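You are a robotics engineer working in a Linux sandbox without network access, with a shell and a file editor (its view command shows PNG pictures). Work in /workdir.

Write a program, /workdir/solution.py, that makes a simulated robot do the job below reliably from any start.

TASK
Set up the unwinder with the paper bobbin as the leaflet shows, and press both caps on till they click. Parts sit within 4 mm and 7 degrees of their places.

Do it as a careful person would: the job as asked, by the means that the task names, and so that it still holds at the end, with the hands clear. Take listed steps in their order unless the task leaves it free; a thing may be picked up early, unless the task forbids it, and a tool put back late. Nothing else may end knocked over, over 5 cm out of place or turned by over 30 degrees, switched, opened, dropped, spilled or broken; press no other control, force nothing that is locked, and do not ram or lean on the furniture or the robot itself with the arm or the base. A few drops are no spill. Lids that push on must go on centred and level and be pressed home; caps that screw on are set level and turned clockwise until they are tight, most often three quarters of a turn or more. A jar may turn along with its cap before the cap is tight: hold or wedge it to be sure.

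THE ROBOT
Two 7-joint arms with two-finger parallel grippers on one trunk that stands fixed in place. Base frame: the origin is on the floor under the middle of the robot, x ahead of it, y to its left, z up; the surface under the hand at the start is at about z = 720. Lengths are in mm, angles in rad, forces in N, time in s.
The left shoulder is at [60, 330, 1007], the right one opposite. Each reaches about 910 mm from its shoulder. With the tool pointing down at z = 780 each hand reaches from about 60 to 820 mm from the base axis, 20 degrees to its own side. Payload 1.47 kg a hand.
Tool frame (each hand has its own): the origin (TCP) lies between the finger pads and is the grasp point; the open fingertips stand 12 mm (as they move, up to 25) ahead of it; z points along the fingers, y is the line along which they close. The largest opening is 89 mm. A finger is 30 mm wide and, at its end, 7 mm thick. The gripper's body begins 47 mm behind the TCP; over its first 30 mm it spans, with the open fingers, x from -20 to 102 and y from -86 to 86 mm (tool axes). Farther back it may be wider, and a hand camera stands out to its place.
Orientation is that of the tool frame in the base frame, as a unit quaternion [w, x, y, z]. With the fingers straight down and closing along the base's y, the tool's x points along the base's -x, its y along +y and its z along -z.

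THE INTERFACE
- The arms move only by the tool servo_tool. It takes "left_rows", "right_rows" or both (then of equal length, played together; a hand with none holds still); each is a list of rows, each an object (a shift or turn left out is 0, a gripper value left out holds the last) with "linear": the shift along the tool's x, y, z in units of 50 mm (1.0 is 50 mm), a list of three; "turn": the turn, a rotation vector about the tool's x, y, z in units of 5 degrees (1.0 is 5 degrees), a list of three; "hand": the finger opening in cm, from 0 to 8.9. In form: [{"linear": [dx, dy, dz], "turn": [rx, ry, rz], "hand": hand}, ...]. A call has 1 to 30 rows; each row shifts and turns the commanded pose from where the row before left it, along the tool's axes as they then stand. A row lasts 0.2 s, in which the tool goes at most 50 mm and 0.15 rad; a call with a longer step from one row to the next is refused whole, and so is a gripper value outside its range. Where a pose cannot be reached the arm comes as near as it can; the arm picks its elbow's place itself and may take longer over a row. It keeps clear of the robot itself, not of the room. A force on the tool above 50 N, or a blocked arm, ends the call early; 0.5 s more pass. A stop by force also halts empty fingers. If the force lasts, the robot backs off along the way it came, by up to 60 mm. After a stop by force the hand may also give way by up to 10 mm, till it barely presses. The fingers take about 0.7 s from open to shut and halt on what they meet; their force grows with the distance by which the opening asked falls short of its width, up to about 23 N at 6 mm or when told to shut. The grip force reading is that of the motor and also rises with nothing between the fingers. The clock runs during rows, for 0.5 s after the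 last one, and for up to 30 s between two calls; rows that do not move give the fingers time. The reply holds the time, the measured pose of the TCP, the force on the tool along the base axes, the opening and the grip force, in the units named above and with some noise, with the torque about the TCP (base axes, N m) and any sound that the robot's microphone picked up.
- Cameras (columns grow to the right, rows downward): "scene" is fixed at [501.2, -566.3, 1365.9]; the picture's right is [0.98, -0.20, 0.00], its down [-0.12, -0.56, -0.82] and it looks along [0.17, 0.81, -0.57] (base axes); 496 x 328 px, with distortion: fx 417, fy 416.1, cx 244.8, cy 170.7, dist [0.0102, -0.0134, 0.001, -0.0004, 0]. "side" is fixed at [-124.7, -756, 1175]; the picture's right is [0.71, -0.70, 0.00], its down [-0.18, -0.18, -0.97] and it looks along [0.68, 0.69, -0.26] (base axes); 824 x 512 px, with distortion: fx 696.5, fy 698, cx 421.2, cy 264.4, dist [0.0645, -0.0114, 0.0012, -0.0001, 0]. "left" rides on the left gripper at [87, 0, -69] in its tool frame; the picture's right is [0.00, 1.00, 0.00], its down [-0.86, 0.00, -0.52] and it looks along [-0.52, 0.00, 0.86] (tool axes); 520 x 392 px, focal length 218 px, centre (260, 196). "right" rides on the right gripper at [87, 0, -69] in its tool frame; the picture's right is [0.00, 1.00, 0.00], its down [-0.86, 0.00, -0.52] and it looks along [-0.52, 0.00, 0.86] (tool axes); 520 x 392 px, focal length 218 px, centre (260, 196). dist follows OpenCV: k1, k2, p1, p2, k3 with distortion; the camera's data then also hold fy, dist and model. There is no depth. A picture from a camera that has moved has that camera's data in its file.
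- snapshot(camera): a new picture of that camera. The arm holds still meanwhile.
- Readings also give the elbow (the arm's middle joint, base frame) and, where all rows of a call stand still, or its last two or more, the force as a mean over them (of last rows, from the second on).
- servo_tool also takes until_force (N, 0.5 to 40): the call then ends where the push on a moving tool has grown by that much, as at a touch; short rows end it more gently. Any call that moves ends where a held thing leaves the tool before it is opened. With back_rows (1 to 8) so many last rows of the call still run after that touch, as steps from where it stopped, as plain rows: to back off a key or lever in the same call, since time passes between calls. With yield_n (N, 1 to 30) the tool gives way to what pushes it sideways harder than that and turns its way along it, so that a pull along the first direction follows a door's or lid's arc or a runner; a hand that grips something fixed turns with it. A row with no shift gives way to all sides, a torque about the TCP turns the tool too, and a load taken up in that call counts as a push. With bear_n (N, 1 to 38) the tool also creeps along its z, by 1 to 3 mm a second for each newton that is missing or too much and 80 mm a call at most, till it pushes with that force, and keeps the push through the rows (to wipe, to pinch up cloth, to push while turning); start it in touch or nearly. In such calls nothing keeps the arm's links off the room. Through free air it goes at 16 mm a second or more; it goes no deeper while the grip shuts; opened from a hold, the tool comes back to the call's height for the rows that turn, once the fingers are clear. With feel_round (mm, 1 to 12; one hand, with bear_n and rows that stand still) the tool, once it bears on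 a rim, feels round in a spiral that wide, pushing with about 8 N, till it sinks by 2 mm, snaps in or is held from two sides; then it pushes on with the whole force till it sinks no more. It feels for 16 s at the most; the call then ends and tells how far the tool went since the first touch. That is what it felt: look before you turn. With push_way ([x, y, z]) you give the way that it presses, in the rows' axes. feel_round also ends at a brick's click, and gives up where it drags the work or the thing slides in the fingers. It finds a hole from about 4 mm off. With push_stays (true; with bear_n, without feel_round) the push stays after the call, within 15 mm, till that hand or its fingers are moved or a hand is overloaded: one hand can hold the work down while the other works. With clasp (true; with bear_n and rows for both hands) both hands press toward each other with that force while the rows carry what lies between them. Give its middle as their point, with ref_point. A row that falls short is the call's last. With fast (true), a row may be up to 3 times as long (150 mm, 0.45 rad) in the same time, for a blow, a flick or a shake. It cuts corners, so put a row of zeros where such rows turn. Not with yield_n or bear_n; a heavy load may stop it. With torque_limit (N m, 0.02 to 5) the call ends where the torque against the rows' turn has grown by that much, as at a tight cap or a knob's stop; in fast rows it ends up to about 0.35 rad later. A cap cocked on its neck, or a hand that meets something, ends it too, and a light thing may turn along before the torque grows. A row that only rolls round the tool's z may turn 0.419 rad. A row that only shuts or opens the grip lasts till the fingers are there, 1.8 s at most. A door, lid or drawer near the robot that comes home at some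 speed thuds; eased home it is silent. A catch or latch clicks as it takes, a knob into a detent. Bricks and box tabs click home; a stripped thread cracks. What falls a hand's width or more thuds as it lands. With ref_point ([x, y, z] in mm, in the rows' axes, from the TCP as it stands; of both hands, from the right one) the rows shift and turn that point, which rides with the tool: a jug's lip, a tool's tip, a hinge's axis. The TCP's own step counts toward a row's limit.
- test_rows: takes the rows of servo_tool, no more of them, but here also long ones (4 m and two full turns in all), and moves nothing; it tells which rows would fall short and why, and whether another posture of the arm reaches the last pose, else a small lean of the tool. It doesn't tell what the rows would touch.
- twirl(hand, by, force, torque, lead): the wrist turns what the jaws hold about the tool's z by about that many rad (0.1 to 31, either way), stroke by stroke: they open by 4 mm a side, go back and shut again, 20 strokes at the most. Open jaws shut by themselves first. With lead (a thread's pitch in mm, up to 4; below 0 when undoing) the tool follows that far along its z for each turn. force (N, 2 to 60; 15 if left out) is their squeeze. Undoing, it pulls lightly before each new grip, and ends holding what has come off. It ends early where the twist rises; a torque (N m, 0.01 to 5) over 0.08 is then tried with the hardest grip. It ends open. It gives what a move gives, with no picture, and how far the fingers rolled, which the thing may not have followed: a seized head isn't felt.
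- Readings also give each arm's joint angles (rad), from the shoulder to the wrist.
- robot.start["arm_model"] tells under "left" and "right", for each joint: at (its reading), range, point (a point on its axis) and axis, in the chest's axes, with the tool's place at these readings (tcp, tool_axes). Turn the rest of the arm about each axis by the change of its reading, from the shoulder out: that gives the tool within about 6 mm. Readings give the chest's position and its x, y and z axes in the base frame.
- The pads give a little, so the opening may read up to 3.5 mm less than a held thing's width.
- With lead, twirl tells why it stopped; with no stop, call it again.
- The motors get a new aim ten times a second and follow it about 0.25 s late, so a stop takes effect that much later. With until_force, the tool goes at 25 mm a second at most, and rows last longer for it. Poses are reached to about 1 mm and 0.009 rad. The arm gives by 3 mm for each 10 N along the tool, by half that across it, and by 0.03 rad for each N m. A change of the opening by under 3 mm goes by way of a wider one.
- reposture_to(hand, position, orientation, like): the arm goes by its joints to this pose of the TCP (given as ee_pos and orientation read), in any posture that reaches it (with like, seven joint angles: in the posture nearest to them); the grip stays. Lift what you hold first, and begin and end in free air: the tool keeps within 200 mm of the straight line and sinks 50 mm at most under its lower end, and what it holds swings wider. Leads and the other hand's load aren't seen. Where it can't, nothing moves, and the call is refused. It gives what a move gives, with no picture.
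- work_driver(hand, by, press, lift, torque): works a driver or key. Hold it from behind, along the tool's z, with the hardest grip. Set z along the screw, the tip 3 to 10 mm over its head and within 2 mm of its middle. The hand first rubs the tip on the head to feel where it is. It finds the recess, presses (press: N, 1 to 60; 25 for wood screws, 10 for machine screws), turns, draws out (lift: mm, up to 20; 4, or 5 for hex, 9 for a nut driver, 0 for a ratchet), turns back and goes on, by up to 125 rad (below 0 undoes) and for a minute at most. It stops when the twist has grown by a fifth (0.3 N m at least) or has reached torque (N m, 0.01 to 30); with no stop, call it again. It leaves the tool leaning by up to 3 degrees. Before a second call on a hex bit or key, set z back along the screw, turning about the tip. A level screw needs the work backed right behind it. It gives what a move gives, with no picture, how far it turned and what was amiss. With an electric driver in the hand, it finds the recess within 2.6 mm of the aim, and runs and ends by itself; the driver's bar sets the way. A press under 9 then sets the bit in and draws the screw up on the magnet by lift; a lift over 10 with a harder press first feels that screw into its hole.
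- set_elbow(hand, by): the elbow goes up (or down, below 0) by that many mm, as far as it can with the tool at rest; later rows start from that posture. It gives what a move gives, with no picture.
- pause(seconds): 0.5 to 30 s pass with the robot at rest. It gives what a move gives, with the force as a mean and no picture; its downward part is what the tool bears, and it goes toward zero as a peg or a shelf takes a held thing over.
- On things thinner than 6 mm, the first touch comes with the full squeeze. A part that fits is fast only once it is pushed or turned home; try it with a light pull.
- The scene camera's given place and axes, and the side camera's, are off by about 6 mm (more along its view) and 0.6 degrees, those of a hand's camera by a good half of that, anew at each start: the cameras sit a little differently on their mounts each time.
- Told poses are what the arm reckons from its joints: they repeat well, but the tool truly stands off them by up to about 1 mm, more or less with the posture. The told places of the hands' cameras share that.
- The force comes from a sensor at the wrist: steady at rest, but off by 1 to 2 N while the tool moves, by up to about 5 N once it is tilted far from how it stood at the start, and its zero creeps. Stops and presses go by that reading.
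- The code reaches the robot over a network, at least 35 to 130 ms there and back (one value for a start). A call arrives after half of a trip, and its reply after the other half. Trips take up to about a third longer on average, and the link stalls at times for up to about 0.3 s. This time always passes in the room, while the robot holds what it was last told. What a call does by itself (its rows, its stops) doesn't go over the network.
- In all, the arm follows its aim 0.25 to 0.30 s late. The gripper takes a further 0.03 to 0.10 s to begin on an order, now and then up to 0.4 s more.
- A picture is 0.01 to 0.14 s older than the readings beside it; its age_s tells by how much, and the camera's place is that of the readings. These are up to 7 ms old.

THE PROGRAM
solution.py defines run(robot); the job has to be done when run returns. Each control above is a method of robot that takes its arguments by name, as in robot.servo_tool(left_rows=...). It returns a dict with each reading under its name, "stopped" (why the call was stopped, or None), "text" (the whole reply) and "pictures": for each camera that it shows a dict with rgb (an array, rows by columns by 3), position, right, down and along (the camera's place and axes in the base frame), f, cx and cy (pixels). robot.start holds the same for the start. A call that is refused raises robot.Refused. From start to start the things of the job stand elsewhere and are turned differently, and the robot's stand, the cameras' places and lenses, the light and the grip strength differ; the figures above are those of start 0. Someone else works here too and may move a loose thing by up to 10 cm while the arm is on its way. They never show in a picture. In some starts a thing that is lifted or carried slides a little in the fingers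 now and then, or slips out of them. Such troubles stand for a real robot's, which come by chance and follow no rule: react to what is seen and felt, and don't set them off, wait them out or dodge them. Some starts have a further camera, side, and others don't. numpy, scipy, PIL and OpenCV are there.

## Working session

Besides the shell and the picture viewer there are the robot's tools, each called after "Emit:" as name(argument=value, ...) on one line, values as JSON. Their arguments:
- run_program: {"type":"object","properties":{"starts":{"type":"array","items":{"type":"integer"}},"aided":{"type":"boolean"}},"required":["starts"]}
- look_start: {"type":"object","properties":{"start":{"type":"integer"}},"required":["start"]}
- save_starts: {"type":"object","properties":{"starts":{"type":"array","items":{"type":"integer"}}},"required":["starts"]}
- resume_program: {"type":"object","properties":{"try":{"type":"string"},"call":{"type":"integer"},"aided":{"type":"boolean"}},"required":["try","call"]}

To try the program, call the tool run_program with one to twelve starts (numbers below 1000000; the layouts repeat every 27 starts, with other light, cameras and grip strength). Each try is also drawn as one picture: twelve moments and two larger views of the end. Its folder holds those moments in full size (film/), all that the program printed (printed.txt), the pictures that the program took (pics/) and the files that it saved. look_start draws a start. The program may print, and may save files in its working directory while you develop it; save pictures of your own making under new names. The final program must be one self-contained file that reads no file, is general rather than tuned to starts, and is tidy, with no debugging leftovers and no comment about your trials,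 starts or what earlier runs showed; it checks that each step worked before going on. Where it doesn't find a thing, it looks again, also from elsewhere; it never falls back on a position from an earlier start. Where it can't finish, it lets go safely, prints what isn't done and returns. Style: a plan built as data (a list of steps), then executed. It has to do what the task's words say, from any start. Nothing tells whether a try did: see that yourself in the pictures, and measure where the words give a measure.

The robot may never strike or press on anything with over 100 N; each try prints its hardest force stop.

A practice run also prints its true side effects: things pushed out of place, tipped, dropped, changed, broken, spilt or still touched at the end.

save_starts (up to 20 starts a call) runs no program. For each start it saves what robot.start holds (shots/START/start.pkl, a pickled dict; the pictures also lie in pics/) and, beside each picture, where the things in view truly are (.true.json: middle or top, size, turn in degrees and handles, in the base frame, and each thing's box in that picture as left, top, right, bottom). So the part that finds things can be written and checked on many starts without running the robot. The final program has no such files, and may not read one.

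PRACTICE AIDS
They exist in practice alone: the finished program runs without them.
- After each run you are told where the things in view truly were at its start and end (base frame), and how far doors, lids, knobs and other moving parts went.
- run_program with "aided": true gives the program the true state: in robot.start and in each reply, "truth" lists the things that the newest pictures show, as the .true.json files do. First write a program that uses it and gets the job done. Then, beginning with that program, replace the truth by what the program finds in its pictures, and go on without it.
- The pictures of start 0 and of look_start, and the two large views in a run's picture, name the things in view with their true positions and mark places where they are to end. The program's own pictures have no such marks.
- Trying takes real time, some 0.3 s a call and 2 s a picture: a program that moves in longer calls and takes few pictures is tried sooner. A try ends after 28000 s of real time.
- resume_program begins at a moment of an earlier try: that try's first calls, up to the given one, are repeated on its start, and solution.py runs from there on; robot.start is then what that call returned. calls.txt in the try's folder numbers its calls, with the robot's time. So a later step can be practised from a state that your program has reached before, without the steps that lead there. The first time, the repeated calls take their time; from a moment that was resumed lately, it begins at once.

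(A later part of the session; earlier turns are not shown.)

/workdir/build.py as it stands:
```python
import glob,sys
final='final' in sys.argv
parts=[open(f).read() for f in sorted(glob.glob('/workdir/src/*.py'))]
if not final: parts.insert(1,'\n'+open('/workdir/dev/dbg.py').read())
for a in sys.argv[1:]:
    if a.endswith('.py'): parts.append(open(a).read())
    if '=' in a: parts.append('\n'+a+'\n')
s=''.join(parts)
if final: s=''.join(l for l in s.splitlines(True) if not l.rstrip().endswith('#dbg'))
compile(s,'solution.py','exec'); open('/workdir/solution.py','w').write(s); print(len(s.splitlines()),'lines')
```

Emit:
run_program(starts=[0,24,14,25,4,12], aided=true)

```text
start 0: the program ran to its end; ended at 757 s after 395 calls; force stops 0; side effects: unw roller on the floor; picture: runs/038_start0/film.png
truly, at the start (base frame, mm): brake disc middle [686.0, 424.0, 752.0], turned 151.0 degrees; side flange middle [786.0, 409.0, 787.0], turned 151.0 degrees; wooden hub middle [584.0, -6.0, 746.0], turned -107.0 degrees; paper bobbin middle [712.0, 15.0, 777.0], turned -107.0 degrees; side flange middle [752.0, 347.0, 787.0], turned 151.0 degrees; guide roller middle [638.0, 451.0, 740.0], turned 151.0 degrees; axle cap middle [654.0, -75.0, 742.0], turned 93.0 degrees; pin cap middle [590.0, -87.0, 738.0], turned -36.0 degrees; bobbin cradle middle [665.0, -26.0, 730.0], turned -78.0 degrees
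truly, at the end (base frame, mm): brake disc middle [705.0, 151.0, 824.0], turned 180.0 degrees; side flange middle [705.0, 88.0, 825.0], turned 180.0 degrees; wooden hub middle [705.0, 115.0, 824.0], turned 0.0 degrees; paper bobbin middle [705.0, 116.0, 823.0], turned 0.0 degrees; side flange middle [705.0, 142.0, 825.0], turned 180.0 degrees; guide roller middle [942.0, -36.0, 12.0], turned -93.0 degrees; axle cap middle [705.0, 72.0, 825.0], turned 0.0 degrees; pin cap middle [590.0, -87.0, 739.0], turned 11.0 degrees; orange packet middle [655.0, -450.0, 728.0], turned -6.0 degrees
truly, parts that move: brown mailer left inner wall turns from 90 (shut) to 0 (open) degrees: 0 at the start, 0 to 0 on the way, 0 at the end
guide roller: dropped on purpose
guide roller: it slipped out of the fingers
Stopped: the guide roller lies where no hand can take it. Not put on: guide roller, pin cap.

start 24: the program ran to its end; ended at 825 s after 431 calls; force stops 0; side effects: none; picture: runs/038_start24/film.png
truly, at the start (base frame, mm): brake disc middle [628.0, 253.0, 752.0], turned -167.0 degrees; side flange middle [713.0, 308.0, 787.0], turned -167.0 degrees; wooden hub middle [602.0, -137.0, 746.0], turned -100.0 degrees; paper bobbin middle [727.0, -100.0, 777.0], turned -100.0 degrees; side flange middle [729.0, 240.0, 787.0], turned -167.0 degrees; guide roller middle [575.0, 240.0, 740.0], turned -167.0 degrees; axle cap middle [680.0, -196.0, 742.0], turned 100.0 degrees; pin cap middle [618.0, -216.0, 738.0], turned -29.0 degrees; bobbin cradle middle [685.0, -146.0, 730.0], turned -72.0 degrees
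truly, at the end (base frame, mm): brake disc middle [705.0, 51.0, 825.0], turned 0.0 degrees; side flange middle [713.0, 308.0, 787.0], turned -90.0 degrees; wooden hub middle [705.0, 15.0, 825.0], turned 0.0 degrees; paper bobbin middle [1049.0, -225.0, 770.0], turned -177.0 degrees; side flange middle [705.0, 42.0, 825.0], turned 0.0 degrees; guide roller middle [575.0, 240.0, 740.0], turned -165.0 degrees; axle cap middle [680.0, -196.0, 742.0], turned 96.0 degrees; pin cap middle [618.0, -216.0, 738.0], turned -26.0 degrees; flange rack middle [672.0, 263.0, 739.0], turned -77.0 degrees
truly, parts that move: brown mailer left inner wall turns from 90 (shut) to 0 (open) degrees: 0 at the start, 0 to 0 on the way, 0 at the end; brown mailer left wall top turns from 90 (shut) to 0 (open) degrees: 0 at the start, 0 to 0 on the way, 0 at the end; brown mailer left outer wall turns from 90 (shut) to 0 (open) degrees: -0 at the start, -0 to -0 on the way, -0 at the end; brown mailer left front ear turns from 90 (shut) to 0 (open) degrees: -0 at the start, -0 to -0 on the way, -0 at the end
brake disc: dropped on purpose
paper bobbin: dropped on purpose
Stopped: the paper bobbin was not found. Not put on: paper bobbin, side flange, axle cap, guide roller, pin cap.

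start 14: the program ran to its end; ended at 1068 s after 584 calls; force stops 0; side effects: none; picture: runs/038_start14/film.png
truly, at the start (base frame, mm): brake disc middle [661.0, 474.0, 752.0], turned 180.0 degrees; side flange middle [756.0, 508.0, 787.0], turned 180.0 degrees; wooden hub middle [591.0, -30.0, 746.0], turned -116.0 degrees; paper bobbin middle [721.0, -29.0, 777.0], turned -116.0 degrees; side flange middle [756.0, 438.0, 787.0], turned 180.0 degrees; guide roller middle [606.0, 474.0, 740.0], turned 180.0 degrees; axle cap middle [650.0, -109.0, 742.0], turned 84.0 degrees; pin cap middle [585.0, -111.0, 738.0], turned -44.0 degrees; brown mailer left front ear middle [566.0, -547.0, 721.0], turned to -0.0 degrees (shut 90.0, open 0.0); brown mailer front wall middle [565.0, -650.0, 721.0], turned to 0.0 degrees (shut 90.0, open 0.0); brown mailer left wall top middle [645.0, -508.0, 721.0], turned to 0.0 degrees (shut 90.0, open 0.0); brown mailer left inner wall middle [645.0, -478.0, 721.0], turned to 0.0 degrees (shut 90.0, open 0.0); brown mailer left outer wall middle [645.0, -539.0, 721.0], turned to -0.0 degrees (shut 90.0, open 0.0); brown mailer middle [645.0, -650.0, 721.0], turned -90.0 degrees; orange packet middle [655.0, -350.0, 728.0], turned -6.0 degrees; flange rack middle [706.0, 473.0, 739.0], turned -90.0 degrees
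truly, at the end (base frame, mm): brake disc middle [705.0, 251.0, 825.0], turned 0.0 degrees; side flange middle [705.0, 188.0, 825.0], turned 180.0 degrees; wooden hub middle [705.0, 215.0, 824.0], turned 180.0 degrees; paper bobbin middle [705.0, 216.0, 823.0], turned 0.0 degrees; side flange middle [705.0, 242.0, 825.0], turned 0.0 degrees; guide roller middle [613.0, 215.0, 782.0], turned 180.0 degrees; axle cap middle [705.0, 172.0, 825.0], turned 0.0 degrees; pin cap middle [613.0, 175.0, 782.0], turned 7.0 degrees; orange packet middle [655.0, -350.0, 728.0], turned -6.0 degrees; brown mailer left front ear middle [566.0, -547.0, 721.0], turned to -0.0 degrees (shut 90.0, open 0.0); brown mailer left inner wall middle [645.0, -478.0, 721.0], turned to 0.0 degrees (shut 90.0, open 0.0)
truly, parts that move: brown mailer left front ear turns from 90 (shut) to 0 (open) degrees: -0 at the start, -0 to -0 on the way, -0 at the end; brown mailer front wall turns from 90 (shut) to 0 (open) degrees: 0 at the start, 0 to 0 on the way, 0 at the end; brown mailer left wall top turns from 90 (shut) to 0 (open) degrees: 0 at the start, 0 to 0 on the way, 0 at the end; brown mailer left inner wall turns from 90 (shut) to 0 (open) degrees: 0 at the start, 0 to 0 on the way, 0 at the end; brown mailer left outer wall turns from 90 (shut) to 0 (open) degrees: -0 at the start, -0 to -0 on the way, -0 at the end; brown mailer left back ear turns from 90 (shut) to 0 (open) degrees: 0 at the start, 0 to 0 on the way, 0 at the end; brown mailer left lid wing turns from 90 (shut) to 0 (open) degrees: 0 at the start, 0 to 0 on the way, 0 at the end; brown mailer lid turns from 90 (shut) to 0 (open) degrees: -0 at the start, -0 to -0 on the way, -0 at the end
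wooden hub: dropped on purpose
axle cap: dropped on purpose
guide roller: dropped on purpose
pin cap: dropped on purpose

start 25: the program ran to its end; ended at 736 s after 415 calls; force stops 0; side effects: none; picture: runs/038_start25/film.png
truly, at the start (base frame, mm): brake disc middle [694.0, 485.0, 752.0], turned 149.0 degrees; side flange middle [794.0, 466.0, 787.0], turned 149.0 degrees; wooden hub middle [695.0, 49.0, 746.0], turned -137.0 degrees; paper bobbin middle [817.0, 3.0, 777.0], turned -137.0 degrees; side flange middle [758.0, 406.0, 787.0], turned 149.0 degrees; guide roller middle [647.0, 513.0, 740.0], turned 149.0 degrees; axle cap middle [722.0, -45.0, 742.0], turned 63.0 degrees; pin cap middle [660.0, -24.0, 738.0], turned -66.0 degrees; bobbin cradle middle [755.0, -8.0, 730.0], turned -108.0 degrees
truly, at the end (base frame, mm): brake disc middle [705.0, 202.0, 825.0], turned 0.0 degrees; side flange middle [705.0, 138.0, 825.0], turned 0.0 degrees; wooden hub middle [705.0, 166.0, 825.0], turned 0.0 degrees; paper bobbin middle [705.0, 166.0, 823.0], turned 180.0 degrees; side flange middle [705.0, 193.0, 824.0], turned 0.0 degrees; guide roller middle [613.0, 165.0, 782.0], turned 0.0 degrees; axle cap middle [705.0, 122.0, 825.0], turned 0.0 degrees; pin cap middle [613.0, 125.0, 782.0], turned 180.0 degrees; orange packet middle [655.0, -400.0, 728.0], turned -6.0 degrees
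truly, parts that move: brown mailer left inner wall turns from 90 (shut) to 0 (open) degrees: 0 at the start, 0 to 0 on the way, 0 at the end; brown mailer left wall top turns from 90 (shut) to 0 (open) degrees: 0 at the start, 0 to 0 on the way, 0 at the end
brake disc: dropped on purpose
paper bobbin: dropped on purpose
pin cap: dropped on purpose

start 4: the program ran to its end; ended at 987 s after 545 calls; force stops 0; side effects: none; picture: runs/038_start4/film.png
truly, at the start (base frame, mm): brake disc middle [632.0, 397.0, 752.0], turned -180.0 degrees; side flange middle [727.0, 433.0, 787.0], turned -180.0 degrees; wooden hub middle [685.0, 38.0, 746.0], turned -107.0 degrees; paper bobbin middle [813.0, 60.0, 777.0], turned -107.0 degrees; side flange middle [727.0, 363.0, 787.0], turned -180.0 degrees; guide roller middle [577.0, 397.0, 740.0], turned -180.0 degrees; axle cap middle [755.0, -30.0, 742.0], turned 93.0 degrees; pin cap middle [692.0, -42.0, 738.0], turned -35.0 degrees
truly, at the end (base frame, mm): brake disc middle [705.0, 201.0, 824.0], turned 0.0 degrees; side flange middle [705.0, 138.0, 825.0], turned 180.0 degrees; wooden hub middle [705.0, 165.0, 824.0], turned 0.0 degrees; paper bobbin middle [705.0, 166.0, 823.0], turned 180.0 degrees; side flange middle [705.0, 192.0, 825.0], turned 0.0 degrees; guide roller middle [613.0, 165.0, 782.0], turned 0.0 degrees; axle cap middle [705.0, 122.0, 825.0], turned 0.0 degrees; pin cap middle [613.0, 125.0, 782.0], turned 0.0 degrees; orange packet middle [655.0, -400.0, 728.0], turned -6.0 degrees; flange rack middle [677.0, 398.0, 739.0], turned -90.0 degrees
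truly, parts that move: brown mailer left inner wall turns from 90 (shut) to 0 (open) degrees: 0 at the start, 0 to 0 on the way, 0 at the end; brown mailer left outer wall turns from 90 (shut) to 0 (open) degrees: -0 at the start, -0 to -0 on the way, -0 at the end; brown mailer left back ear turns from 90 (shut) to 0 (open) degrees: 0 at the start, 0 to 0 on the way, 0 at the end; brown mailer left wall top turns from 90 (shut) to 0 (open) degrees: 0 at the start, 0 to 0 on the way, 0 at the end
wooden hub: dropped on purpose
paper bobbin: dropped on purpose
guide roller: dropped on purpose

start 12: the program ran to its end; ended at 649 s after 355 calls; force stops 0; side effects: none; picture: runs/038_start12/film.png
truly, at the start (base frame, mm): brake disc middle [693.0, 317.0, 752.0], turned 146.0 degrees; side flange middle [791.0, 292.0, 787.0], turned 146.0 degrees; wooden hub middle [619.0, -176.0, 746.0], turned -126.0 degrees; paper bobbin middle [747.0, -199.0, 777.0], turned -126.0 degrees; side flange middle [751.0, 235.0, 787.0], turned 146.0 degrees; guide roller middle [647.0, 348.0, 740.0], turned 146.0 degrees; axle cap middle [662.0, -264.0, 742.0], turned 73.0 degrees; pin cap middle [598.0, -254.0, 738.0], turned -55.0 degrees; bobbin cradle middle [688.0, -221.0, 730.0], turned -98.0 degrees
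truly, at the end (base frame, mm): brake disc middle [705.0, 51.0, 824.0], turned 0.0 degrees; side flange middle [705.0, -12.0, 824.0], turned 0.0 degrees; wooden hub middle [705.0, 15.0, 824.0], turned 0.0 degrees; paper bobbin middle [705.0, 16.0, 824.0], turned 0.0 degrees; side flange middle [705.0, 42.0, 825.0], turned -180.0 degrees; guide roller middle [613.0, 15.0, 782.0], turned 0.0 degrees; axle cap middle [705.0, -28.0, 825.0], turned 180.0 degrees; pin cap middle [644.0, 22.0, 731.0], turned 79.0 degrees
axle cap: dropped on purpose
pin cap: dropped on purpose
Stopped: the pin cap lies where no hand can take it. Not put on: pin cap.
```

```bash
cd /workdir; dev/lg 038_start0 | grep -n -A60 'DROP' | cut -c1-220 | head -70
```

```text
90: 556.7 DROP guide roller 6 26
91- 561.4    . l [628.5 335.1 888.4] F [ 0.1 -0.9 -0.1] w 33.6  heard: thud
92- 561.4 TROUBLE dropped on purpose
93- 561.4 route 0.0 44.93
94- 571.2 seated guide roller [-0. -0.  0.] [0. 0. 0.] 0.0
95- 580.9 seated guide roller [-0.   1.7  0. ] [-14.1   0.    0.3] 0.01
96- 588.3 seated guide roller [-0.  -8.9 -0. ] [14.  -0.   0.1] 0.03
97- 595.2   cand guide roller (([634.2, 390.6, 736.1, -21.4,   0. ]), 0.83) (([ 636.2,  410.5,  756.8, -128.7,   79.1]), 0.31) (([624.2, 375.3, 756.9,  33.9,  76.7]), 0.24)
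98- 621.9 examine guide roller 4 [634.8 390.8 740.1 158.7  -0. ] 0.9 true [-0.1 -0.3 -0.1] 90 
99- 635.8 hover guide roller left [   0.    -0.  -111.3] 25 [635.2 391.2 740.  -21.4  -0. ] [ 0.4  0.4 -0.1] [ 0.  -0.  -0.1] 0.87 true [0.1 0.2 0. ] [0 0 0] [ 0.   0.1 17.8] 0
100- 644.2 gripped 23.6 24.2 [ 0.  -0.1 -0.5]
101- 647.9 in hand [0.1 0.  0. ] [-0.4  0.   0. ] 0.91 true [ 0.3 -0.6  0.3]
102- 647.9 route 96.52 100.57
103- 654.1    . l [612.3 124.7 899.1] F [-0.8 -2.  -0.1] w 0.0 stopped in row 18 (left hand): the held thing left the tool; the commanded pose is now the measured one heard: thud
104- 655.3 TROUBLE it slipped out of the fingers
105- 660.7 seated guide roller [-0.1 -5.5 -0. ] [-0.1 -0.   0.4] 0.01
106- 666.8 seated guide roller [ 0.  -3.1  0. ] [ 0.  -0.  -0.1] 0.01
107- 674.1 seated guide roller [ 0.1 -9.8  0.1] [-13.6   0.   -0.1] 0.03
108- 680.6   cand guide roller (([909.1, 236.3, 748.6, 167.2,  16.7]), 0.2) (([909.7,  90.1, 748.3, 160.4,  24.3]), 0.15) (([584.5, -77.3, 757.1,  -2.6,  70.5]), 0.01)
109- 707.8 examine guide roller 4 [923.6 198.8 739.9   0.5   0. ] 0.29 true [  16.6 -234.9 -727.9] 90 
110- 718.3   cand guide roller (([902.5,  80.3, 755.5, 113.8,  48. ]), 0.31) (([918.9,  56.4, 736.1,   0.4,   0. ]), 0.26) (([926.8, 148. , 757. ,  28.6,  69.8]), 0.24)
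111- 744.9 examine guide roller 4 [922.3  47.4 732.1   0.7   0. ] 0.35 true [  18.7  -83.6 -720.1] 90 
112- 744.9 GIVE UP the guide roller lies where no hand can take it
```

View /workdir/runs/038_start0/film.png

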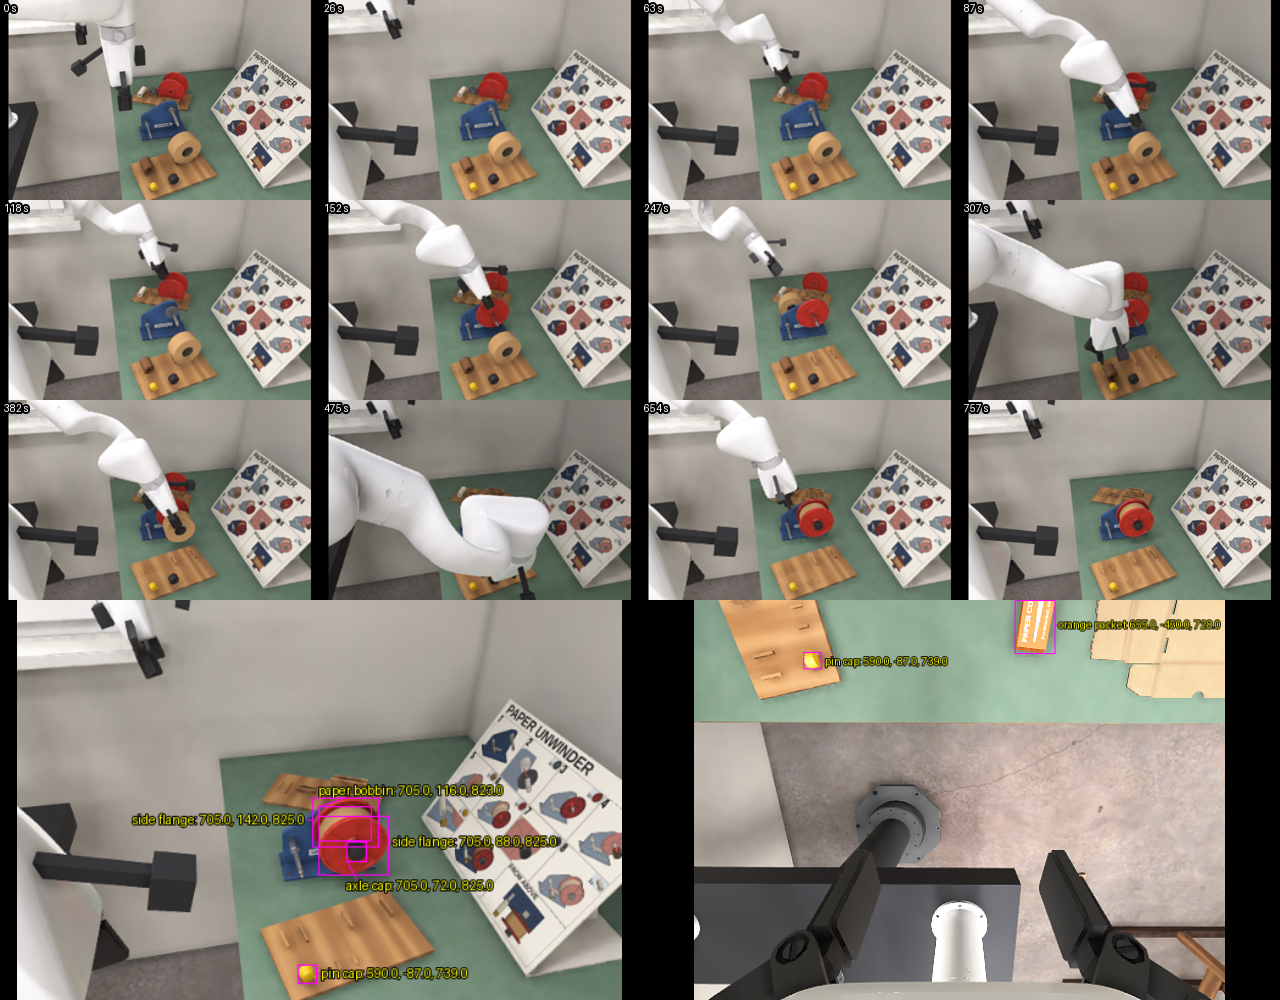

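```bash
cd /workdir && python3 build.py final && python3 dev/lint.py; cp solution.py dev/final_039.txt; grep -n "dbg\|note(\|open(\|pickle\|truth" solution.py; md5sum solution.py
```

```text
1821 lines
1180:    def is_open(self, arm, tool, obstacles, opening=OPEN):
1192:                               and self.is_open(arm, tool, obstacles)), 1)
1485:        aside = next((tool for tool in asides if bench.is_open(arm, tool, others, way.opening)
bfcf307b634729d7bff6f943c4ff4fcd  solution.py
```

Emit:
run_program(starts=[272,273,274,275,276,277,278,279,280,281,282,283])

```text
start 272: the program ran to its end; ended at 517 s after 294 calls; force stops 0; side effects: none; picture: runs/039_start272/film.png
truly, at the start (base frame, mm): brake disc middle [692.0, 383.0, 752.0], turned 152.0 degrees; side flange middle [793.0, 369.0, 787.0], turned 152.0 degrees; wooden hub middle [662.0, -64.0, 746.0], turned -113.0 degrees; paper bobbin middle [791.0, -56.0, 777.0], turned -113.0 degrees; side flange middle [760.0, 307.0, 787.0], turned 152.0 degrees; guide roller middle [644.0, 409.0, 740.0], turned 152.0 degrees; axle cap middle [724.0, -139.0, 742.0], turned 87.0 degrees; pin cap middle [659.0, -144.0, 738.0], turned -42.0 degrees
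truly, at the end (base frame, mm): brake disc middle [705.0, 101.0, 824.0], turned 0.0 degrees; side flange middle [705.0, 38.0, 824.0], turned 180.0 degrees; wooden hub middle [705.0, 65.0, 825.0], turned 0.0 degrees; paper bobbin middle [705.0, 66.0, 823.0], turned 0.0 degrees; side flange middle [705.0, 92.0, 825.0], turned -180.0 degrees; guide roller middle [613.0, 65.0, 782.0], turned 0.0 degrees; axle cap middle [705.0, 22.0, 825.0], turned 0.0 degrees; pin cap middle [613.0, 25.0, 782.0], turned 0.0 degrees
truly, parts that move: brown mailer left inner wall turns from 90 (shut) to 0 (open) degrees: 0 at the start, 0 to 0 on the way, 0 at the end
wooden hub: it is not between the fingers

start 273: the program ran to its end; ended at 1039 s after 560 calls; force stops 0; side effects: none; picture: runs/039_start273/film.png
truly, at the start (base frame, mm): brake disc middle [665.0, 323.0, 752.0], turned 173.0 degrees; side flange middle [764.0, 347.0, 787.0], turned 173.0 degrees; wooden hub middle [687.0, -228.0, 746.0], turned -112.0 degrees; paper bobbin middle [816.0, -219.0, 777.0], turned -112.0 degrees; side flange middle [755.0, 277.0, 787.0], turned 173.0 degrees; guide roller middle [610.0, 329.0, 740.0], turned 173.0 degrees; axle cap middle [750.0, -302.0, 742.0], turned 87.0 degrees; pin cap middle [685.0, -308.0, 738.0], turned -41.0 degrees; brown mailer left front ear middle [566.0, -747.0, 721.0], turned to -0.0 degrees (shut 90.0, open 0.0); brown mailer left inner wall middle [645.0, -678.0, 721.0], turned to 0.0 degrees (shut 90.0, open 0.0); brown mailer left wall top middle [645.0, -708.0, 721.0], turned to 0.0 degrees (shut 90.0, open 0.0); brown mailer left outer wall middle [645.0, -739.0, 721.0], turned to -0.0 degrees (shut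 90.0, open 0.0); brown mailer front wall middle [565.0, -850.0, 721.0], turned to 0.0 degrees (shut 90.0, open 0.0); orange packet middle [655.0, -550.0, 728.0], turned -6.0 degrees; brown mailer middle [645.0, -850.0, 721.0], turned -90.0 degrees; brown mailer left back ear middle [723.0, -748.0, 721.0], turned to 0.0 degrees (shut 90.0, open 0.0)
truly, at the end (base frame, mm): brake disc middle [705.0, 51.0, 824.0], turned 0.0 degrees; side flange middle [705.0, -12.0, 825.0], turned 180.0 degrees; wooden hub middle [705.0, 15.0, 825.0], turned 0.0 degrees; paper bobbin middle [705.0, 16.0, 823.0], turned 0.0 degrees; side flange middle [705.0, 42.0, 824.0], turned 0.0 degrees; guide roller middle [613.0, 15.0, 782.0], turned 0.0 degrees; axle cap middle [705.0, -28.0, 825.0], turned 180.0 degrees; pin cap middle [613.0, -25.0, 782.0], turned 0.0 degrees
truly, parts that move: brown mailer left front ear turns from 90 (shut) to 0 (open) degrees: -0 at the start, -0 to -0 on the way, -0 at the end; brown mailer left inner wall turns from 90 (shut) to 0 (open) degrees: 0 at the start, 0 to 0 on the way, 0 at the end; brown mailer left wall top turns from 90 (shut) to 0 (open) degrees: 0 at the start, 0 to 0 on the way, 0 at the end; brown mailer left outer wall turns from 90 (shut) to 0 (open) degrees: -0 at the start, -0 to -0 on the way, -0 at the end; brown mailer front wall turns from 90 (shut) to 0 (open) degrees: 0 at the start, 0 to 0 on the way, 0 at the end; brown mailer left back ear turns from 90 (shut) to 0 (open) degrees: 0 at the start, 0 to 0 on the way, 0 at the end
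side flange: it slipped out of the fingers
side flange: the fingers met something on their way to it
side flange: the fingers met something on their way to it
side flange: the fingers met something on their way to it
side flange: it is not between the fingers
axle cap: it slipped out of the fingers

start 274: the program ran to its end; ended at 591 s after 320 calls; force stops 0; side effects: none; picture: runs/039_start274/film.png
truly, at the start (base frame, mm): brake disc middle [632.0, 397.0, 752.0], turned -180.0 degrees; side flange middle [727.0, 433.0, 787.0], turned -180.0 degrees; wooden hub middle [685.0, 38.0, 746.0], turned -107.0 degrees; paper bobbin middle [813.0, 60.0, 777.0], turned -107.0 degrees; side flange middle [728.0, 363.0, 787.0], turned -180.0 degrees; guide roller middle [577.0, 397.0, 740.0], turned -180.0 degrees; axle cap middle [755.0, -30.0, 742.0], turned 93.0 degrees; pin cap middle [692.0, -42.0, 738.0], turned -35.0 degrees
truly, at the end (base frame, mm): brake disc middle [705.0, 201.0, 825.0], turned 0.0 degrees; side flange middle [705.0, 138.0, 825.0], turned 180.0 degrees; wooden hub middle [705.0, 165.0, 824.0], turned 0.0 degrees; paper bobbin middle [705.0, 166.0, 824.0], turned 0.0 degrees; side flange middle [705.0, 192.0, 824.0], turned 180.0 degrees; guide roller middle [613.0, 165.0, 782.0], turned 0.0 degrees; axle cap middle [705.0, 122.0, 825.0], turned 0.0 degrees; pin cap middle [613.0, 125.0, 782.0], turned 180.0 degrees; orange packet middle [655.0, -400.0, 728.0], turned -6.0 degrees; flange rack middle [677.0, 397.0, 739.0], turned -90.0 degrees
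truly, parts that move: brown mailer left inner wall turns from 90 (shut) to 0 (open) degrees: 0 at the start, 0 to 0 on the way, 0 at the end; brown mailer left wall top turns from 90 (shut) to 0 (open) degrees: 0 at the start, 0 to 0 on the way, 0 at the end; brown mailer left outer wall turns from 90 (shut) to 0 (open) degrees: -0 at the start, -0 to -0 on the way, -0 at the end; brown mailer left back ear turns from 90 (shut) to 0 (open) degrees: 0 at the start, 0 to 0 on the way, 0 at the end
side flange: it slipped out of the fingers
pin cap: it is not between the fingers

start 275: the program ran to its end; ended at 505 s after 285 calls; force stops 0; side effects: none; picture: runs/039_start275/film.png
truly, at the start (base frame, mm): brake disc middle [655.0, 281.0, 752.0], turned 168.0 degrees; side flange middle [756.0, 295.0, 787.0], turned 168.0 degrees; wooden hub middle [684.0, -163.0, 746.0], turned -131.0 degrees; paper bobbin middle [810.0, -197.0, 777.0], turned -131.0 degrees; side flange middle [741.0, 227.0, 787.0], turned 168.0 degrees; guide roller middle [602.0, 293.0, 740.0], turned 168.0 degrees; axle cap middle [720.0, -255.0, 742.0], turned 69.0 degrees; pin cap middle [657.0, -239.0, 738.0], turned -60.0 degrees; brown mailer left front ear middle [566.0, -747.0, 721.0], turned to -0.0 degrees (shut 90.0, open 0.0); brown mailer left inner wall middle [645.0, -678.0, 721.0], turned to 0.0 degrees (shut 90.0, open 0.0); brown mailer left wall top middle [645.0, -708.0, 721.0], turned to 0.0 degrees (shut 90.0, open 0.0); brown mailer left outer wall middle [645.0, -739.0, 721.0], turned to -0.0 degrees (shut 90.0, open 0.0); brown mailer front wall middle [565.0, -850.0, 721.0], turned to 0.0 degrees (shut 90.0, open 0.0); orange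 packet middle [655.0, -550.0, 728.0], turned -6.0 degrees
truly, at the end (base frame, mm): brake disc middle [705.0, 51.0, 824.0], turned 0.0 degrees; side flange middle [705.0, -12.0, 825.0], turned -2.0 degrees; wooden hub middle [705.0, 15.0, 825.0], turned 0.0 degrees; paper bobbin middle [705.0, 16.0, 823.0], turned -180.0 degrees; side flange middle [705.0, 42.0, 825.0], turned 0.0 degrees; guide roller middle [613.0, 15.0, 782.0], turned 0.0 degrees; axle cap middle [705.0, -28.0, 825.0], turned 0.0 degrees; pin cap middle [613.0, -25.0, 782.0], turned 0.0 degrees
truly, parts that move: brown mailer left front ear turns from 90 (shut) to 0 (open) degrees: -0 at the start, -0 to -0 on the way, -0 at the end; brown mailer left inner wall turns from 90 (shut) to 0 (open) degrees: 0 at the start, 0 to 0 on the way, 0 at the end; brown mailer left wall top turns from 90 (shut) to 0 (open) degrees: 0 at the start, 0 to 0 on the way, 0 at the end; brown mailer left outer wall turns from 90 (shut) to 0 (open) degrees: -0 at the start, -0 to -0 on the way, -0 at the end; brown mailer front wall turns from 90 (shut) to 0 (open) degrees: 0 at the start, 0 to 0 on the way, 0 at the end

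start 276: the program ran to its end; ended at 646 s after 352 calls; force stops 0; side effects: none; picture: runs/039_start276/film.png
truly, at the start (base frame, mm): brake disc middle [661.0, 222.0, 752.0], turned -170.0 degrees; side flange middle [749.0, 273.0, 787.0], turned -170.0 degrees; wooden hub middle [624.0, -204.0, 746.0], turned -119.0 degrees; paper bobbin middle [754.0, -211.0, 777.0], turned -119.0 degrees; side flange middle [761.0, 204.0, 787.0], turned -170.0 degrees; guide roller middle [607.0, 213.0, 740.0], turned -170.0 degrees; axle cap middle [678.0, -286.0, 742.0], turned 80.0 degrees; pin cap middle [613.0, -284.0, 738.0], turned -48.0 degrees; bobbin cradle middle [698.0, -240.0, 730.0], turned -91.0 degrees
truly, at the end (base frame, mm): brake disc middle [705.0, 51.0, 825.0], turned 0.0 degrees; side flange middle [705.0, -12.0, 825.0], turned 0.0 degrees; wooden hub middle [705.0, 15.0, 825.0], turned 0.0 degrees; paper bobbin middle [705.0, 16.0, 823.0], turned 0.0 degrees; side flange middle [705.0, 42.0, 825.0], turned 0.0 degrees; guide roller middle [613.0, 15.0, 782.0], turned 0.0 degrees; axle cap middle [705.0, -28.0, 825.0], turned 0.0 degrees; pin cap middle [613.0, -25.0, 782.0], turned 0.0 degrees
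truly, parts that move: brown mailer left inner wall turns from 90 (shut) to 0 (open) degrees: 0 at the start, 0 to 0 on the way, 0 at the end; brown mailer left back ear turns from 90 (shut) to 0 (open) degrees: 0 at the start, 0 to 0 on the way, 0 at the end; brown mailer left lid wing turns from 90 (shut) to 0 (open) degrees: 0 at the start, 0 to 0 on the way, 0 at the end
brake disc: it slipped out of the fingers

start 277: the program ran to its end; ended at 484 s after 263 calls; force stops 0; side effects: none; picture: runs/039_start277/film.png
truly, at the start (base frame, mm): brake disc middle [654.0, 305.0, 752.0], turned -176.0 degrees; side flange middle [746.0, 348.0, 787.0], turned -176.0 degrees; wooden hub middle [630.0, -81.0, 746.0], turned -131.0 degrees; paper bobbin middle [756.0, -115.0, 777.0], turned -131.0 degrees; side flange middle [751.0, 278.0, 787.0], turned -176.0 degrees; guide roller middle [599.0, 301.0, 740.0], turned -176.0 degrees; axle cap middle [666.0, -173.0, 742.0], turned 68.0 degrees; pin cap middle [603.0, -157.0, 738.0], turned -60.0 degrees; flange rack middle [698.0, 309.0, 739.0], turned -86.0 degrees; bobbin cradle middle [695.0, -132.0, 730.0], turned -103.0 degrees
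truly, at the end (base frame, mm): brake disc middle [705.0, 101.0, 824.0], turned 0.0 degrees; side flange middle [705.0, 38.0, 825.0], turned 180.0 degrees; wooden hub middle [705.0, 65.0, 825.0], turned 0.0 degrees; paper bobbin middle [705.0, 66.0, 823.0], turned 0.0 degrees; side flange middle [705.0, 92.0, 825.0], turned 180.0 degrees; guide roller middle [613.0, 65.0, 782.0], turned 0.0 degrees; axle cap middle [705.0, 22.0, 825.0], turned 0.0 degrees; pin cap middle [613.0, 25.0, 782.0], turned 0.0 degrees
truly, parts that move: brown mailer left inner wall turns from 90 (shut) to 0 (open) degrees: 0 at the start, 0 to 0 on the way, 0 at the end

start 278: the program ran to its end; ended at 556 s after 299 calls; force stops 0; side effects: none; picture: runs/039_start278/film.png
truly, at the start (base frame, mm): brake disc middle [645.0, 271.0, 752.0], turned -174.0 degrees; side flange middle [736.0, 315.0, 787.0], turned -174.0 degrees; wooden hub middle [688.0, -101.0, 746.0], turned -153.0 degrees; paper bobbin middle [792.0, -179.0, 777.0], turned -153.0 degrees; side flange middle [743.0, 245.0, 787.0], turned -174.0 degrees; guide roller middle [591.0, 265.0, 740.0], turned -174.0 degrees; axle cap middle [687.0, -199.0, 742.0], turned 47.0 degrees; pin cap middle [634.0, -161.0, 738.0], turned -82.0 degrees; flange rack middle [690.0, 275.0, 739.0], turned -84.0 degrees
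truly, at the end (base frame, mm): brake disc middle [705.0, 101.0, 824.0], turned 0.0 degrees; side flange middle [705.0, 38.0, 825.0], turned 180.0 degrees; wooden hub middle [705.0, 65.0, 824.0], turned 0.0 degrees; paper bobbin middle [705.0, 66.0, 823.0], turned 180.0 degrees; side flange middle [705.0, 92.0, 825.0], turned 0.0 degrees; guide roller middle [591.0, 265.0, 740.0], turned -85.0 degrees; axle cap middle [687.0, -199.0, 743.0], turned 74.0 degrees; pin cap middle [634.0, -161.0, 739.0], turned -103.0 degrees
truly, parts that move: brown mailer left inner wall turns from 90 (shut) to 0 (open) degrees: 0 at the start, 0 to 0 on the way, 0 at the end; brown mailer left wall top turns from 90 (shut) to 0 (open) degrees: 0 at the start, 0 to 0 on the way, 0 at the end; brown mailer left outer wall turns from 90 (shut) to 0 (open) degrees: -0 at the start, -0 to -0 on the way, -0 at the end; brown mailer left front ear turns from 90 (shut) to 0 (open) degrees: -0 at the start, -0 to -0 on the way, -0 at the end; brown mailer left back ear turns from 90 (shut) to 0 (open) degrees: 0 at the start, 0 to 0 on the way, 0 at the end
Stopped: the axle cap lies where no hand can take it. Not put on: axle cap, guide roller, pin cap.

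start 279: the program ran to its end; ended at 1004 s after 556 calls; force stops 0; side effects: none; picture: runs/039_start279/film.png
truly, at the start (base frame, mm): brake disc middle [659.0, 229.0, 752.0], turned -156.0 degrees; side flange middle [732.0, 299.0, 787.0], turned -156.0 degrees; wooden hub middle [610.0, -226.0, 746.0], turned -120.0 degrees; paper bobbin middle [740.0, -235.0, 777.0], turned -120.0 degrees; side flange middle [760.0, 235.0, 787.0], turned -156.0 degrees; guide roller middle [608.0, 207.0, 740.0], turned -156.0 degrees; axle cap middle [662.0, -308.0, 742.0], turned 79.0 degrees; pin cap middle [598.0, -305.0, 738.0], turned -49.0 degrees; bobbin cradle middle [684.0, -263.0, 730.0], turned -92.0 degrees
truly, at the end (base frame, mm): brake disc middle [705.0, 51.0, 825.0], turned 0.0 degrees; side flange middle [782.0, 149.0, 729.0], turned 108.0 degrees; wooden hub middle [705.0, 15.0, 825.0], turned 0.0 degrees; paper bobbin middle [705.0, 16.0, 823.0], turned 0.0 degrees; side flange middle [705.0, 42.0, 825.0], turned 0.0 degrees; guide roller middle [608.0, 208.0, 740.0], turned 24.0 degrees; axle cap middle [662.0, -308.0, 742.0], turned 76.0 degrees; pin cap middle [597.0, -305.0, 738.0], turned -47.0 degrees; bobbin cradle middle [684.0, -263.0, 730.0], turned -92.0 degrees
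truly, parts that move: brown mailer left inner wall turns from 90 (shut) to 0 (open) degrees: 0 at the start, 0 to 0 on the way, 0 at the end; brown mailer left wall top turns from 90 (shut) to 0 (open) degrees: 0 at the start, 0 to 0 on the way, 0 at the end
wooden hub: it slipped out of the fingers
side flange: it slipped out of the fingers
side flange: the fingers met something on their way to it
side flange: the fingers met something on their way to it
Stopped: the side flange lies where no hand can take it. Not put on: side flange, axle cap, guide roller, pin cap.

start 280: the program ran to its end; ended at 476 s after 269 calls; force stops 0; side effects: none; picture: runs/039_start280/film.png
truly, at the start (base frame, mm): brake disc middle [635.0, 272.0, 752.0], turned 165.0 degrees; side flange middle [736.0, 282.0, 787.0], turned 165.0 degrees; wooden hub middle [610.0, -80.0, 746.0], turned -140.0 degrees; paper bobbin middle [730.0, -132.0, 777.0], turned -140.0 degrees; side flange middle [717.0, 214.0, 787.0], turned 165.0 degrees; guide roller middle [582.0, 287.0, 740.0], turned 165.0 degrees; axle cap middle [632.0, -176.0, 742.0], turned 60.0 degrees; pin cap middle [572.0, -151.0, 738.0], turned -68.0 degrees; bobbin cradle middle [667.0, -140.0, 730.0], turned -111.0 degrees
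truly, at the end (base frame, mm): brake disc middle [705.0, 51.0, 824.0], turned 0.0 degrees; side flange middle [705.0, -12.0, 824.0], turned -180.0 degrees; wooden hub middle [705.0, 15.0, 825.0], turned 0.0 degrees; paper bobbin middle [705.0, 16.0, 823.0], turned 0.0 degrees; side flange middle [705.0, 42.0, 825.0], turned 0.0 degrees; guide roller middle [613.0, 15.0, 782.0], turned 0.0 degrees; axle cap middle [705.0, -28.0, 825.0], turned 0.0 degrees; pin cap middle [613.0, -25.0, 782.0], turned 0.0 degrees; flange rack middle [678.0, 261.0, 739.0], turned -105.0 degrees

start 281: the program ran to its end; ended at 469 s after 262 calls; force stops 0; side effects: none; picture: runs/039_start281/film.png
truly, at the start (base frame, mm): brake disc middle [684.0, 478.0, 752.0], turned 160.0 degrees; side flange middle [785.0, 478.0, 787.0], turned 160.0 degrees; wooden hub middle [617.0, -64.0, 746.0], turned -111.0 degrees; paper bobbin middle [747.0, -53.0, 777.0], turned -111.0 degrees; side flange middle [761.0, 412.0, 787.0], turned 160.0 degrees; guide roller middle [632.0, 496.0, 740.0], turned 160.0 degrees; axle cap middle [681.0, -137.0, 742.0], turned 88.0 degrees; pin cap middle [617.0, -144.0, 738.0], turned -40.0 degrees
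truly, at the end (base frame, mm): brake disc middle [705.0, 201.0, 825.0], turned 0.0 degrees; side flange middle [705.0, 138.0, 825.0], turned 180.0 degrees; wooden hub middle [705.0, 165.0, 824.0], turned 0.0 degrees; paper bobbin middle [705.0, 166.0, 823.0], turned 0.0 degrees; side flange middle [705.0, 192.0, 825.0], turned 0.0 degrees; guide roller middle [613.0, 165.0, 782.0], turned 0.0 degrees; axle cap middle [705.0, 122.0, 825.0], turned 0.0 degrees; pin cap middle [613.0, 125.0, 782.0], turned 0.0 degrees; orange packet middle [655.0, -400.0, 728.0], turned -6.0 degrees
truly, parts that move: brown mailer left inner wall turns from 90 (shut) to 0 (open) degrees: 0 at the start, 0 to 0 on the way, 0 at the end

start 282: the program ran to its end; ended at 653 s after 366 calls; force stops 0; side effects: none; picture: runs/039_start282/film.png
truly, at the start (base frame, mm): brake disc middle [693.0, 317.0, 752.0], turned 146.0 degrees; side flange middle [791.0, 292.0, 787.0], turned 146.0 degrees; wooden hub middle [619.0, -176.0, 746.0], turned -126.0 degrees; paper bobbin middle [747.0, -199.0, 777.0], turned -126.0 degrees; side flange middle [751.0, 235.0, 787.0], turned 146.0 degrees; guide roller middle [647.0, 348.0, 740.0], turned 146.0 degrees; axle cap middle [662.0, -264.0, 742.0], turned 73.0 degrees; pin cap middle [598.0, -254.0, 738.0], turned -55.0 degrees; bobbin cradle middle [688.0, -221.0, 730.0], turned -98.0 degrees
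truly, at the end (base frame, mm): brake disc middle [705.0, 51.0, 824.0], turned 0.0 degrees; side flange middle [705.0, -12.0, 824.0], turned 0.0 degrees; wooden hub middle [705.0, 15.0, 825.0], turned 0.0 degrees; paper bobbin middle [705.0, 16.0, 823.0], turned 0.0 degrees; side flange middle [705.0, 42.0, 825.0], turned 0.0 degrees; guide roller middle [613.0, 15.0, 782.0], turned 0.0 degrees; axle cap middle [705.0, -28.0, 825.0], turned 0.0 degrees; pin cap middle [613.0, -25.0, 782.0], turned 0.0 degrees
truly, parts that move: brown mailer left inner wall turns from 90 (shut) to 0 (open) degrees: 0 at the start, 0 to 0 on the way, 0 at the end; brown mailer left wall top turns from 90 (shut) to 0 (open) degrees: 0 at the start, 0 to 0 on the way, 0 at the end; brown mailer left outer wall turns from 90 (shut) to 0 (open) degrees: -0 at the start, -0 to -0 on the way, -0 at the end; brown mailer left back ear turns from 90 (shut) to 0 (open) degrees: 0 at the start, 0 to 0 on the way, 0 at the end
brake disc: it slipped out of the fingers
paper bobbin: it slipped out of the fingers
pin cap: it is not between the fingers

start 283: the program ran to its end; ended at 490 s after 271 calls; force stops 0; side effects: none; picture: runs/039_start283/film.png
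truly, at the start (base frame, mm): brake disc middle [657.0, 276.0, 752.0], turned -175.0 degrees; side flange middle [749.0, 319.0, 787.0], turned -175.0 degrees; wooden hub middle [646.0, -143.0, 746.0], turned -131.0 degrees; paper bobbin middle [772.0, -176.0, 777.0], turned -131.0 degrees; side flange middle [755.0, 250.0, 787.0], turned -175.0 degrees; guide roller middle [603.0, 271.0, 740.0], turned -175.0 degrees; axle cap middle [682.0, -234.0, 742.0], turned 69.0 degrees; pin cap middle [619.0, -219.0, 738.0], turned -59.0 degrees; bobbin cradle middle [712.0, -193.0, 730.0], turned -102.0 degrees
truly, at the end (base frame, mm): brake disc middle [705.0, 101.0, 824.0], turned 0.0 degrees; side flange middle [705.0, 38.0, 824.0], turned -180.0 degrees; wooden hub middle [705.0, 65.0, 825.0], turned 0.0 degrees; paper bobbin middle [705.0, 66.0, 823.0], turned -180.0 degrees; side flange middle [705.0, 92.0, 825.0], turned 0.0 degrees; guide roller middle [613.0, 65.0, 782.0], turned 0.0 degrees; axle cap middle [705.0, 22.0, 825.0], turned 0.0 degrees; pin cap middle [613.0, 25.0, 782.0], turned 0.0 degrees
truly, parts that move: brown mailer left inner wall turns from 90 (shut) to 0 (open) degrees: 0 at the start, 0 to 0 on the way, 0 at the end
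```

```bash
cd /workdir; ls runs/039_start278/ runs/039_start278/pics | tail -40; tail -40 runs/039_start278/calls.txt | cut -c1-200; cat dev/pm.py; cat dev/res.py
```

```text
237_right.json
237_right.png
242_right.json
242_right.png
246_right.json
246_right.png
251_right.json
251_right.png
253_right.json
253_right.png
260_right.json
260_right.png
262_right.json
262_right.png
273_right.json
273_right.png
278_right.json
278_right.png
280_right.json
280_right.png
287_right.json
287_right.png
289_right.json
289_right.png
297_right.json
297_right.png
305_right.json
305_right.png
311_left.json
311_left.png
313_left.json
313_left.png
320_left.json
320_left.png
325_left.json
325_left.png
332_left.json
332_left.png
340_left.json
340_left.png
260 470.9 s servo_tool
261 475.6 s servo_tool
262 477.8 s servo_tool
263 477.9 s snapshot
264 480.4 s servo_tool
265 483.2 s reposture_to
266 484.8 s servo_tool
267 486.9 s reposture_to
268 488.5 s servo_tool
269 488.6 s snapshot
270 490.5 s servo_tool
271 490.6 s snapshot
272 492.7 s servo_tool
273 496.8 s servo_tool
274 498.0 s servo_tool
275 499.2 s servo_tool
276 501.1 s servo_tool
277 502.9 s servo_tool
278 503.0 s snapshot
279 510.8 s servo_tool
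280 512.2 s servo_tool
281 513.5 s servo_tool
282 513.6 s snapshot
283 515.7 s servo_tool
284 518.4 s servo_tool
285 519.4 s servo_tool
286 520.4 s servo_tool
287 521.6 s servo_tool
288 524.1 s servo_tool
289 524.2 s snapshot
290 525.9 s servo_tool
291 528.4 s reposture_to
292 530.0 s servo_tool
293 532.9 s servo_tool
294 536.9 s servo_tool
295 539.1 s servo_tool
296 539.2 s snapshot
297 551.1 s servo_tool
298 553.6 s reposture_to
299 555.5 s servo_tool
# pm.py rundir-prefix n n n : mosaic of a run's own pictures by number
import sys,glob
from PIL import Image
d=sorted(glob.glob('/workdir/runs/%s*'%sys.argv[1]))[0]; ns=sys.argv[2:]
cols=3 if len(ns)>4 else 2
W=Image.new('RGB',(520*cols,392*((len(ns)+cols-1)//cols)))
for k,n in enumerate(ns): W.paste(Image.open(glob.glob(d+'/pics/%03d_*.png'%int(n))[0]).convert('RGB'),((k%cols)*520,(k//cols)*392))
W.save('/workdir/m1.png')

MOUNTED, UNTIL, BUSY = 1, 8, 0
def run(robot):
    job = Job(robot)
    job.busy = job.arms[BUSY]
    try:
        job.find_stand()
        job.bench.mounted = PLAN[:MOUNTED]
        for side in ('right', 'left'): job.survey(side)
        for step in PLAN[:MOUNTED]:
            job.bench.loose.remove(next(t for t in job.bench.loose if t.part is step.part and not t.known))
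        for step in PLAN[MOUNTED:UNTIL]: job.carry_out(step)
    except (Trouble, GiveUp) as trouble:
        print('Stopped', trouble)
```

View /workdir/runs/039_start278/film.png

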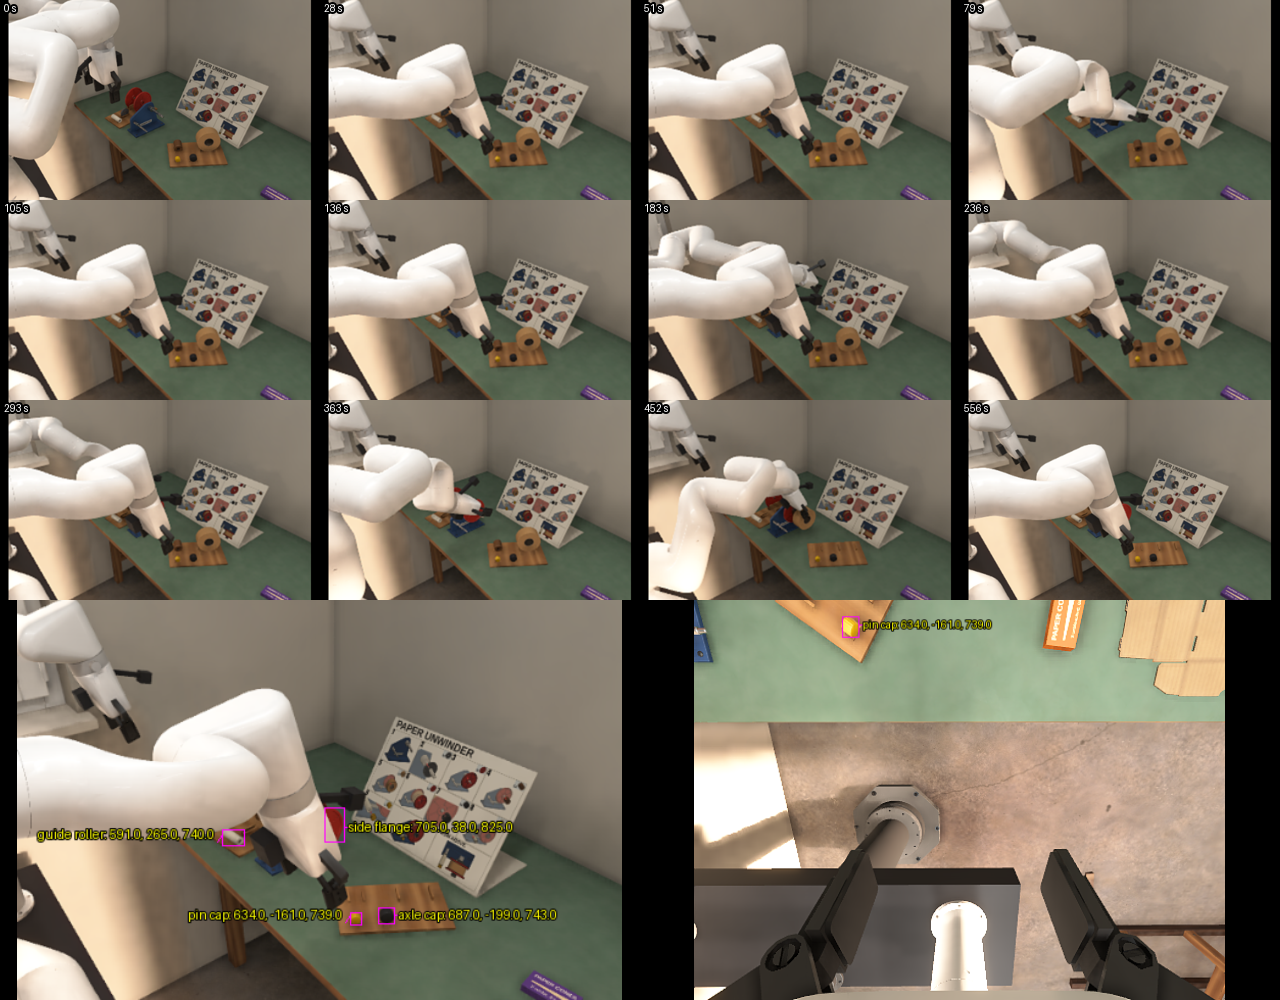

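```bash
cd /workdir && python3 build.py; cp solution.py /tmp/dbg.py
```

```text
1908 lines
```

Emit:
run_program(starts=[278], aided=true)

```text
start 278: the program ran to its end; ended at 550 s after 306 calls; force stops 0; side effects: none; picture: runs/040_start278/film.png
truly, at the start (base frame, mm): brake disc middle [645.0, 271.0, 752.0], turned -174.0 degrees; side flange middle [736.0, 315.0, 787.0], turned -174.0 degrees; wooden hub middle [688.0, -101.0, 746.0], turned -153.0 degrees; paper bobbin middle [792.0, -179.0, 777.0], turned -153.0 degrees; side flange middle [743.0, 245.0, 787.0], turned -174.0 degrees; guide roller middle [591.0, 265.0, 740.0], turned -174.0 degrees; axle cap middle [687.0, -199.0, 742.0], turned 47.0 degrees; pin cap middle [634.0, -161.0, 738.0], turned -82.0 degrees; flange rack middle [690.0, 275.0, 739.0], turned -84.0 degrees
truly, at the end (base frame, mm): brake disc middle [705.0, 101.0, 825.0], turned 0.0 degrees; side flange middle [705.0, 38.0, 825.0], turned 0.0 degrees; wooden hub middle [705.0, 65.0, 824.0], turned 0.0 degrees; paper bobbin middle [705.0, 66.0, 823.0], turned 180.0 degrees; side flange middle [705.0, 92.0, 825.0], turned 0.0 degrees; guide roller middle [613.0, 65.0, 782.0], turned 0.0 degrees; axle cap middle [705.0, 22.0, 825.0], turned 0.0 degrees; pin cap middle [613.0, 25.0, 782.0], turned 0.0 degrees
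truly, parts that move: brown mailer left inner wall turns from 90 (shut) to 0 (open) degrees: 0 at the start, 0 to 0 on the way, 0 at the end; brown mailer left wall top turns from 90 (shut) to 0 (open) degrees: 0 at the start, 0 to 0 on the way, 0 at the end; brown mailer left outer wall turns from 90 (shut) to 0 (open) degrees: -0 at the start, -0 to -0 on the way, -0 at the end
brake disc: it slipped out of the fingers
```

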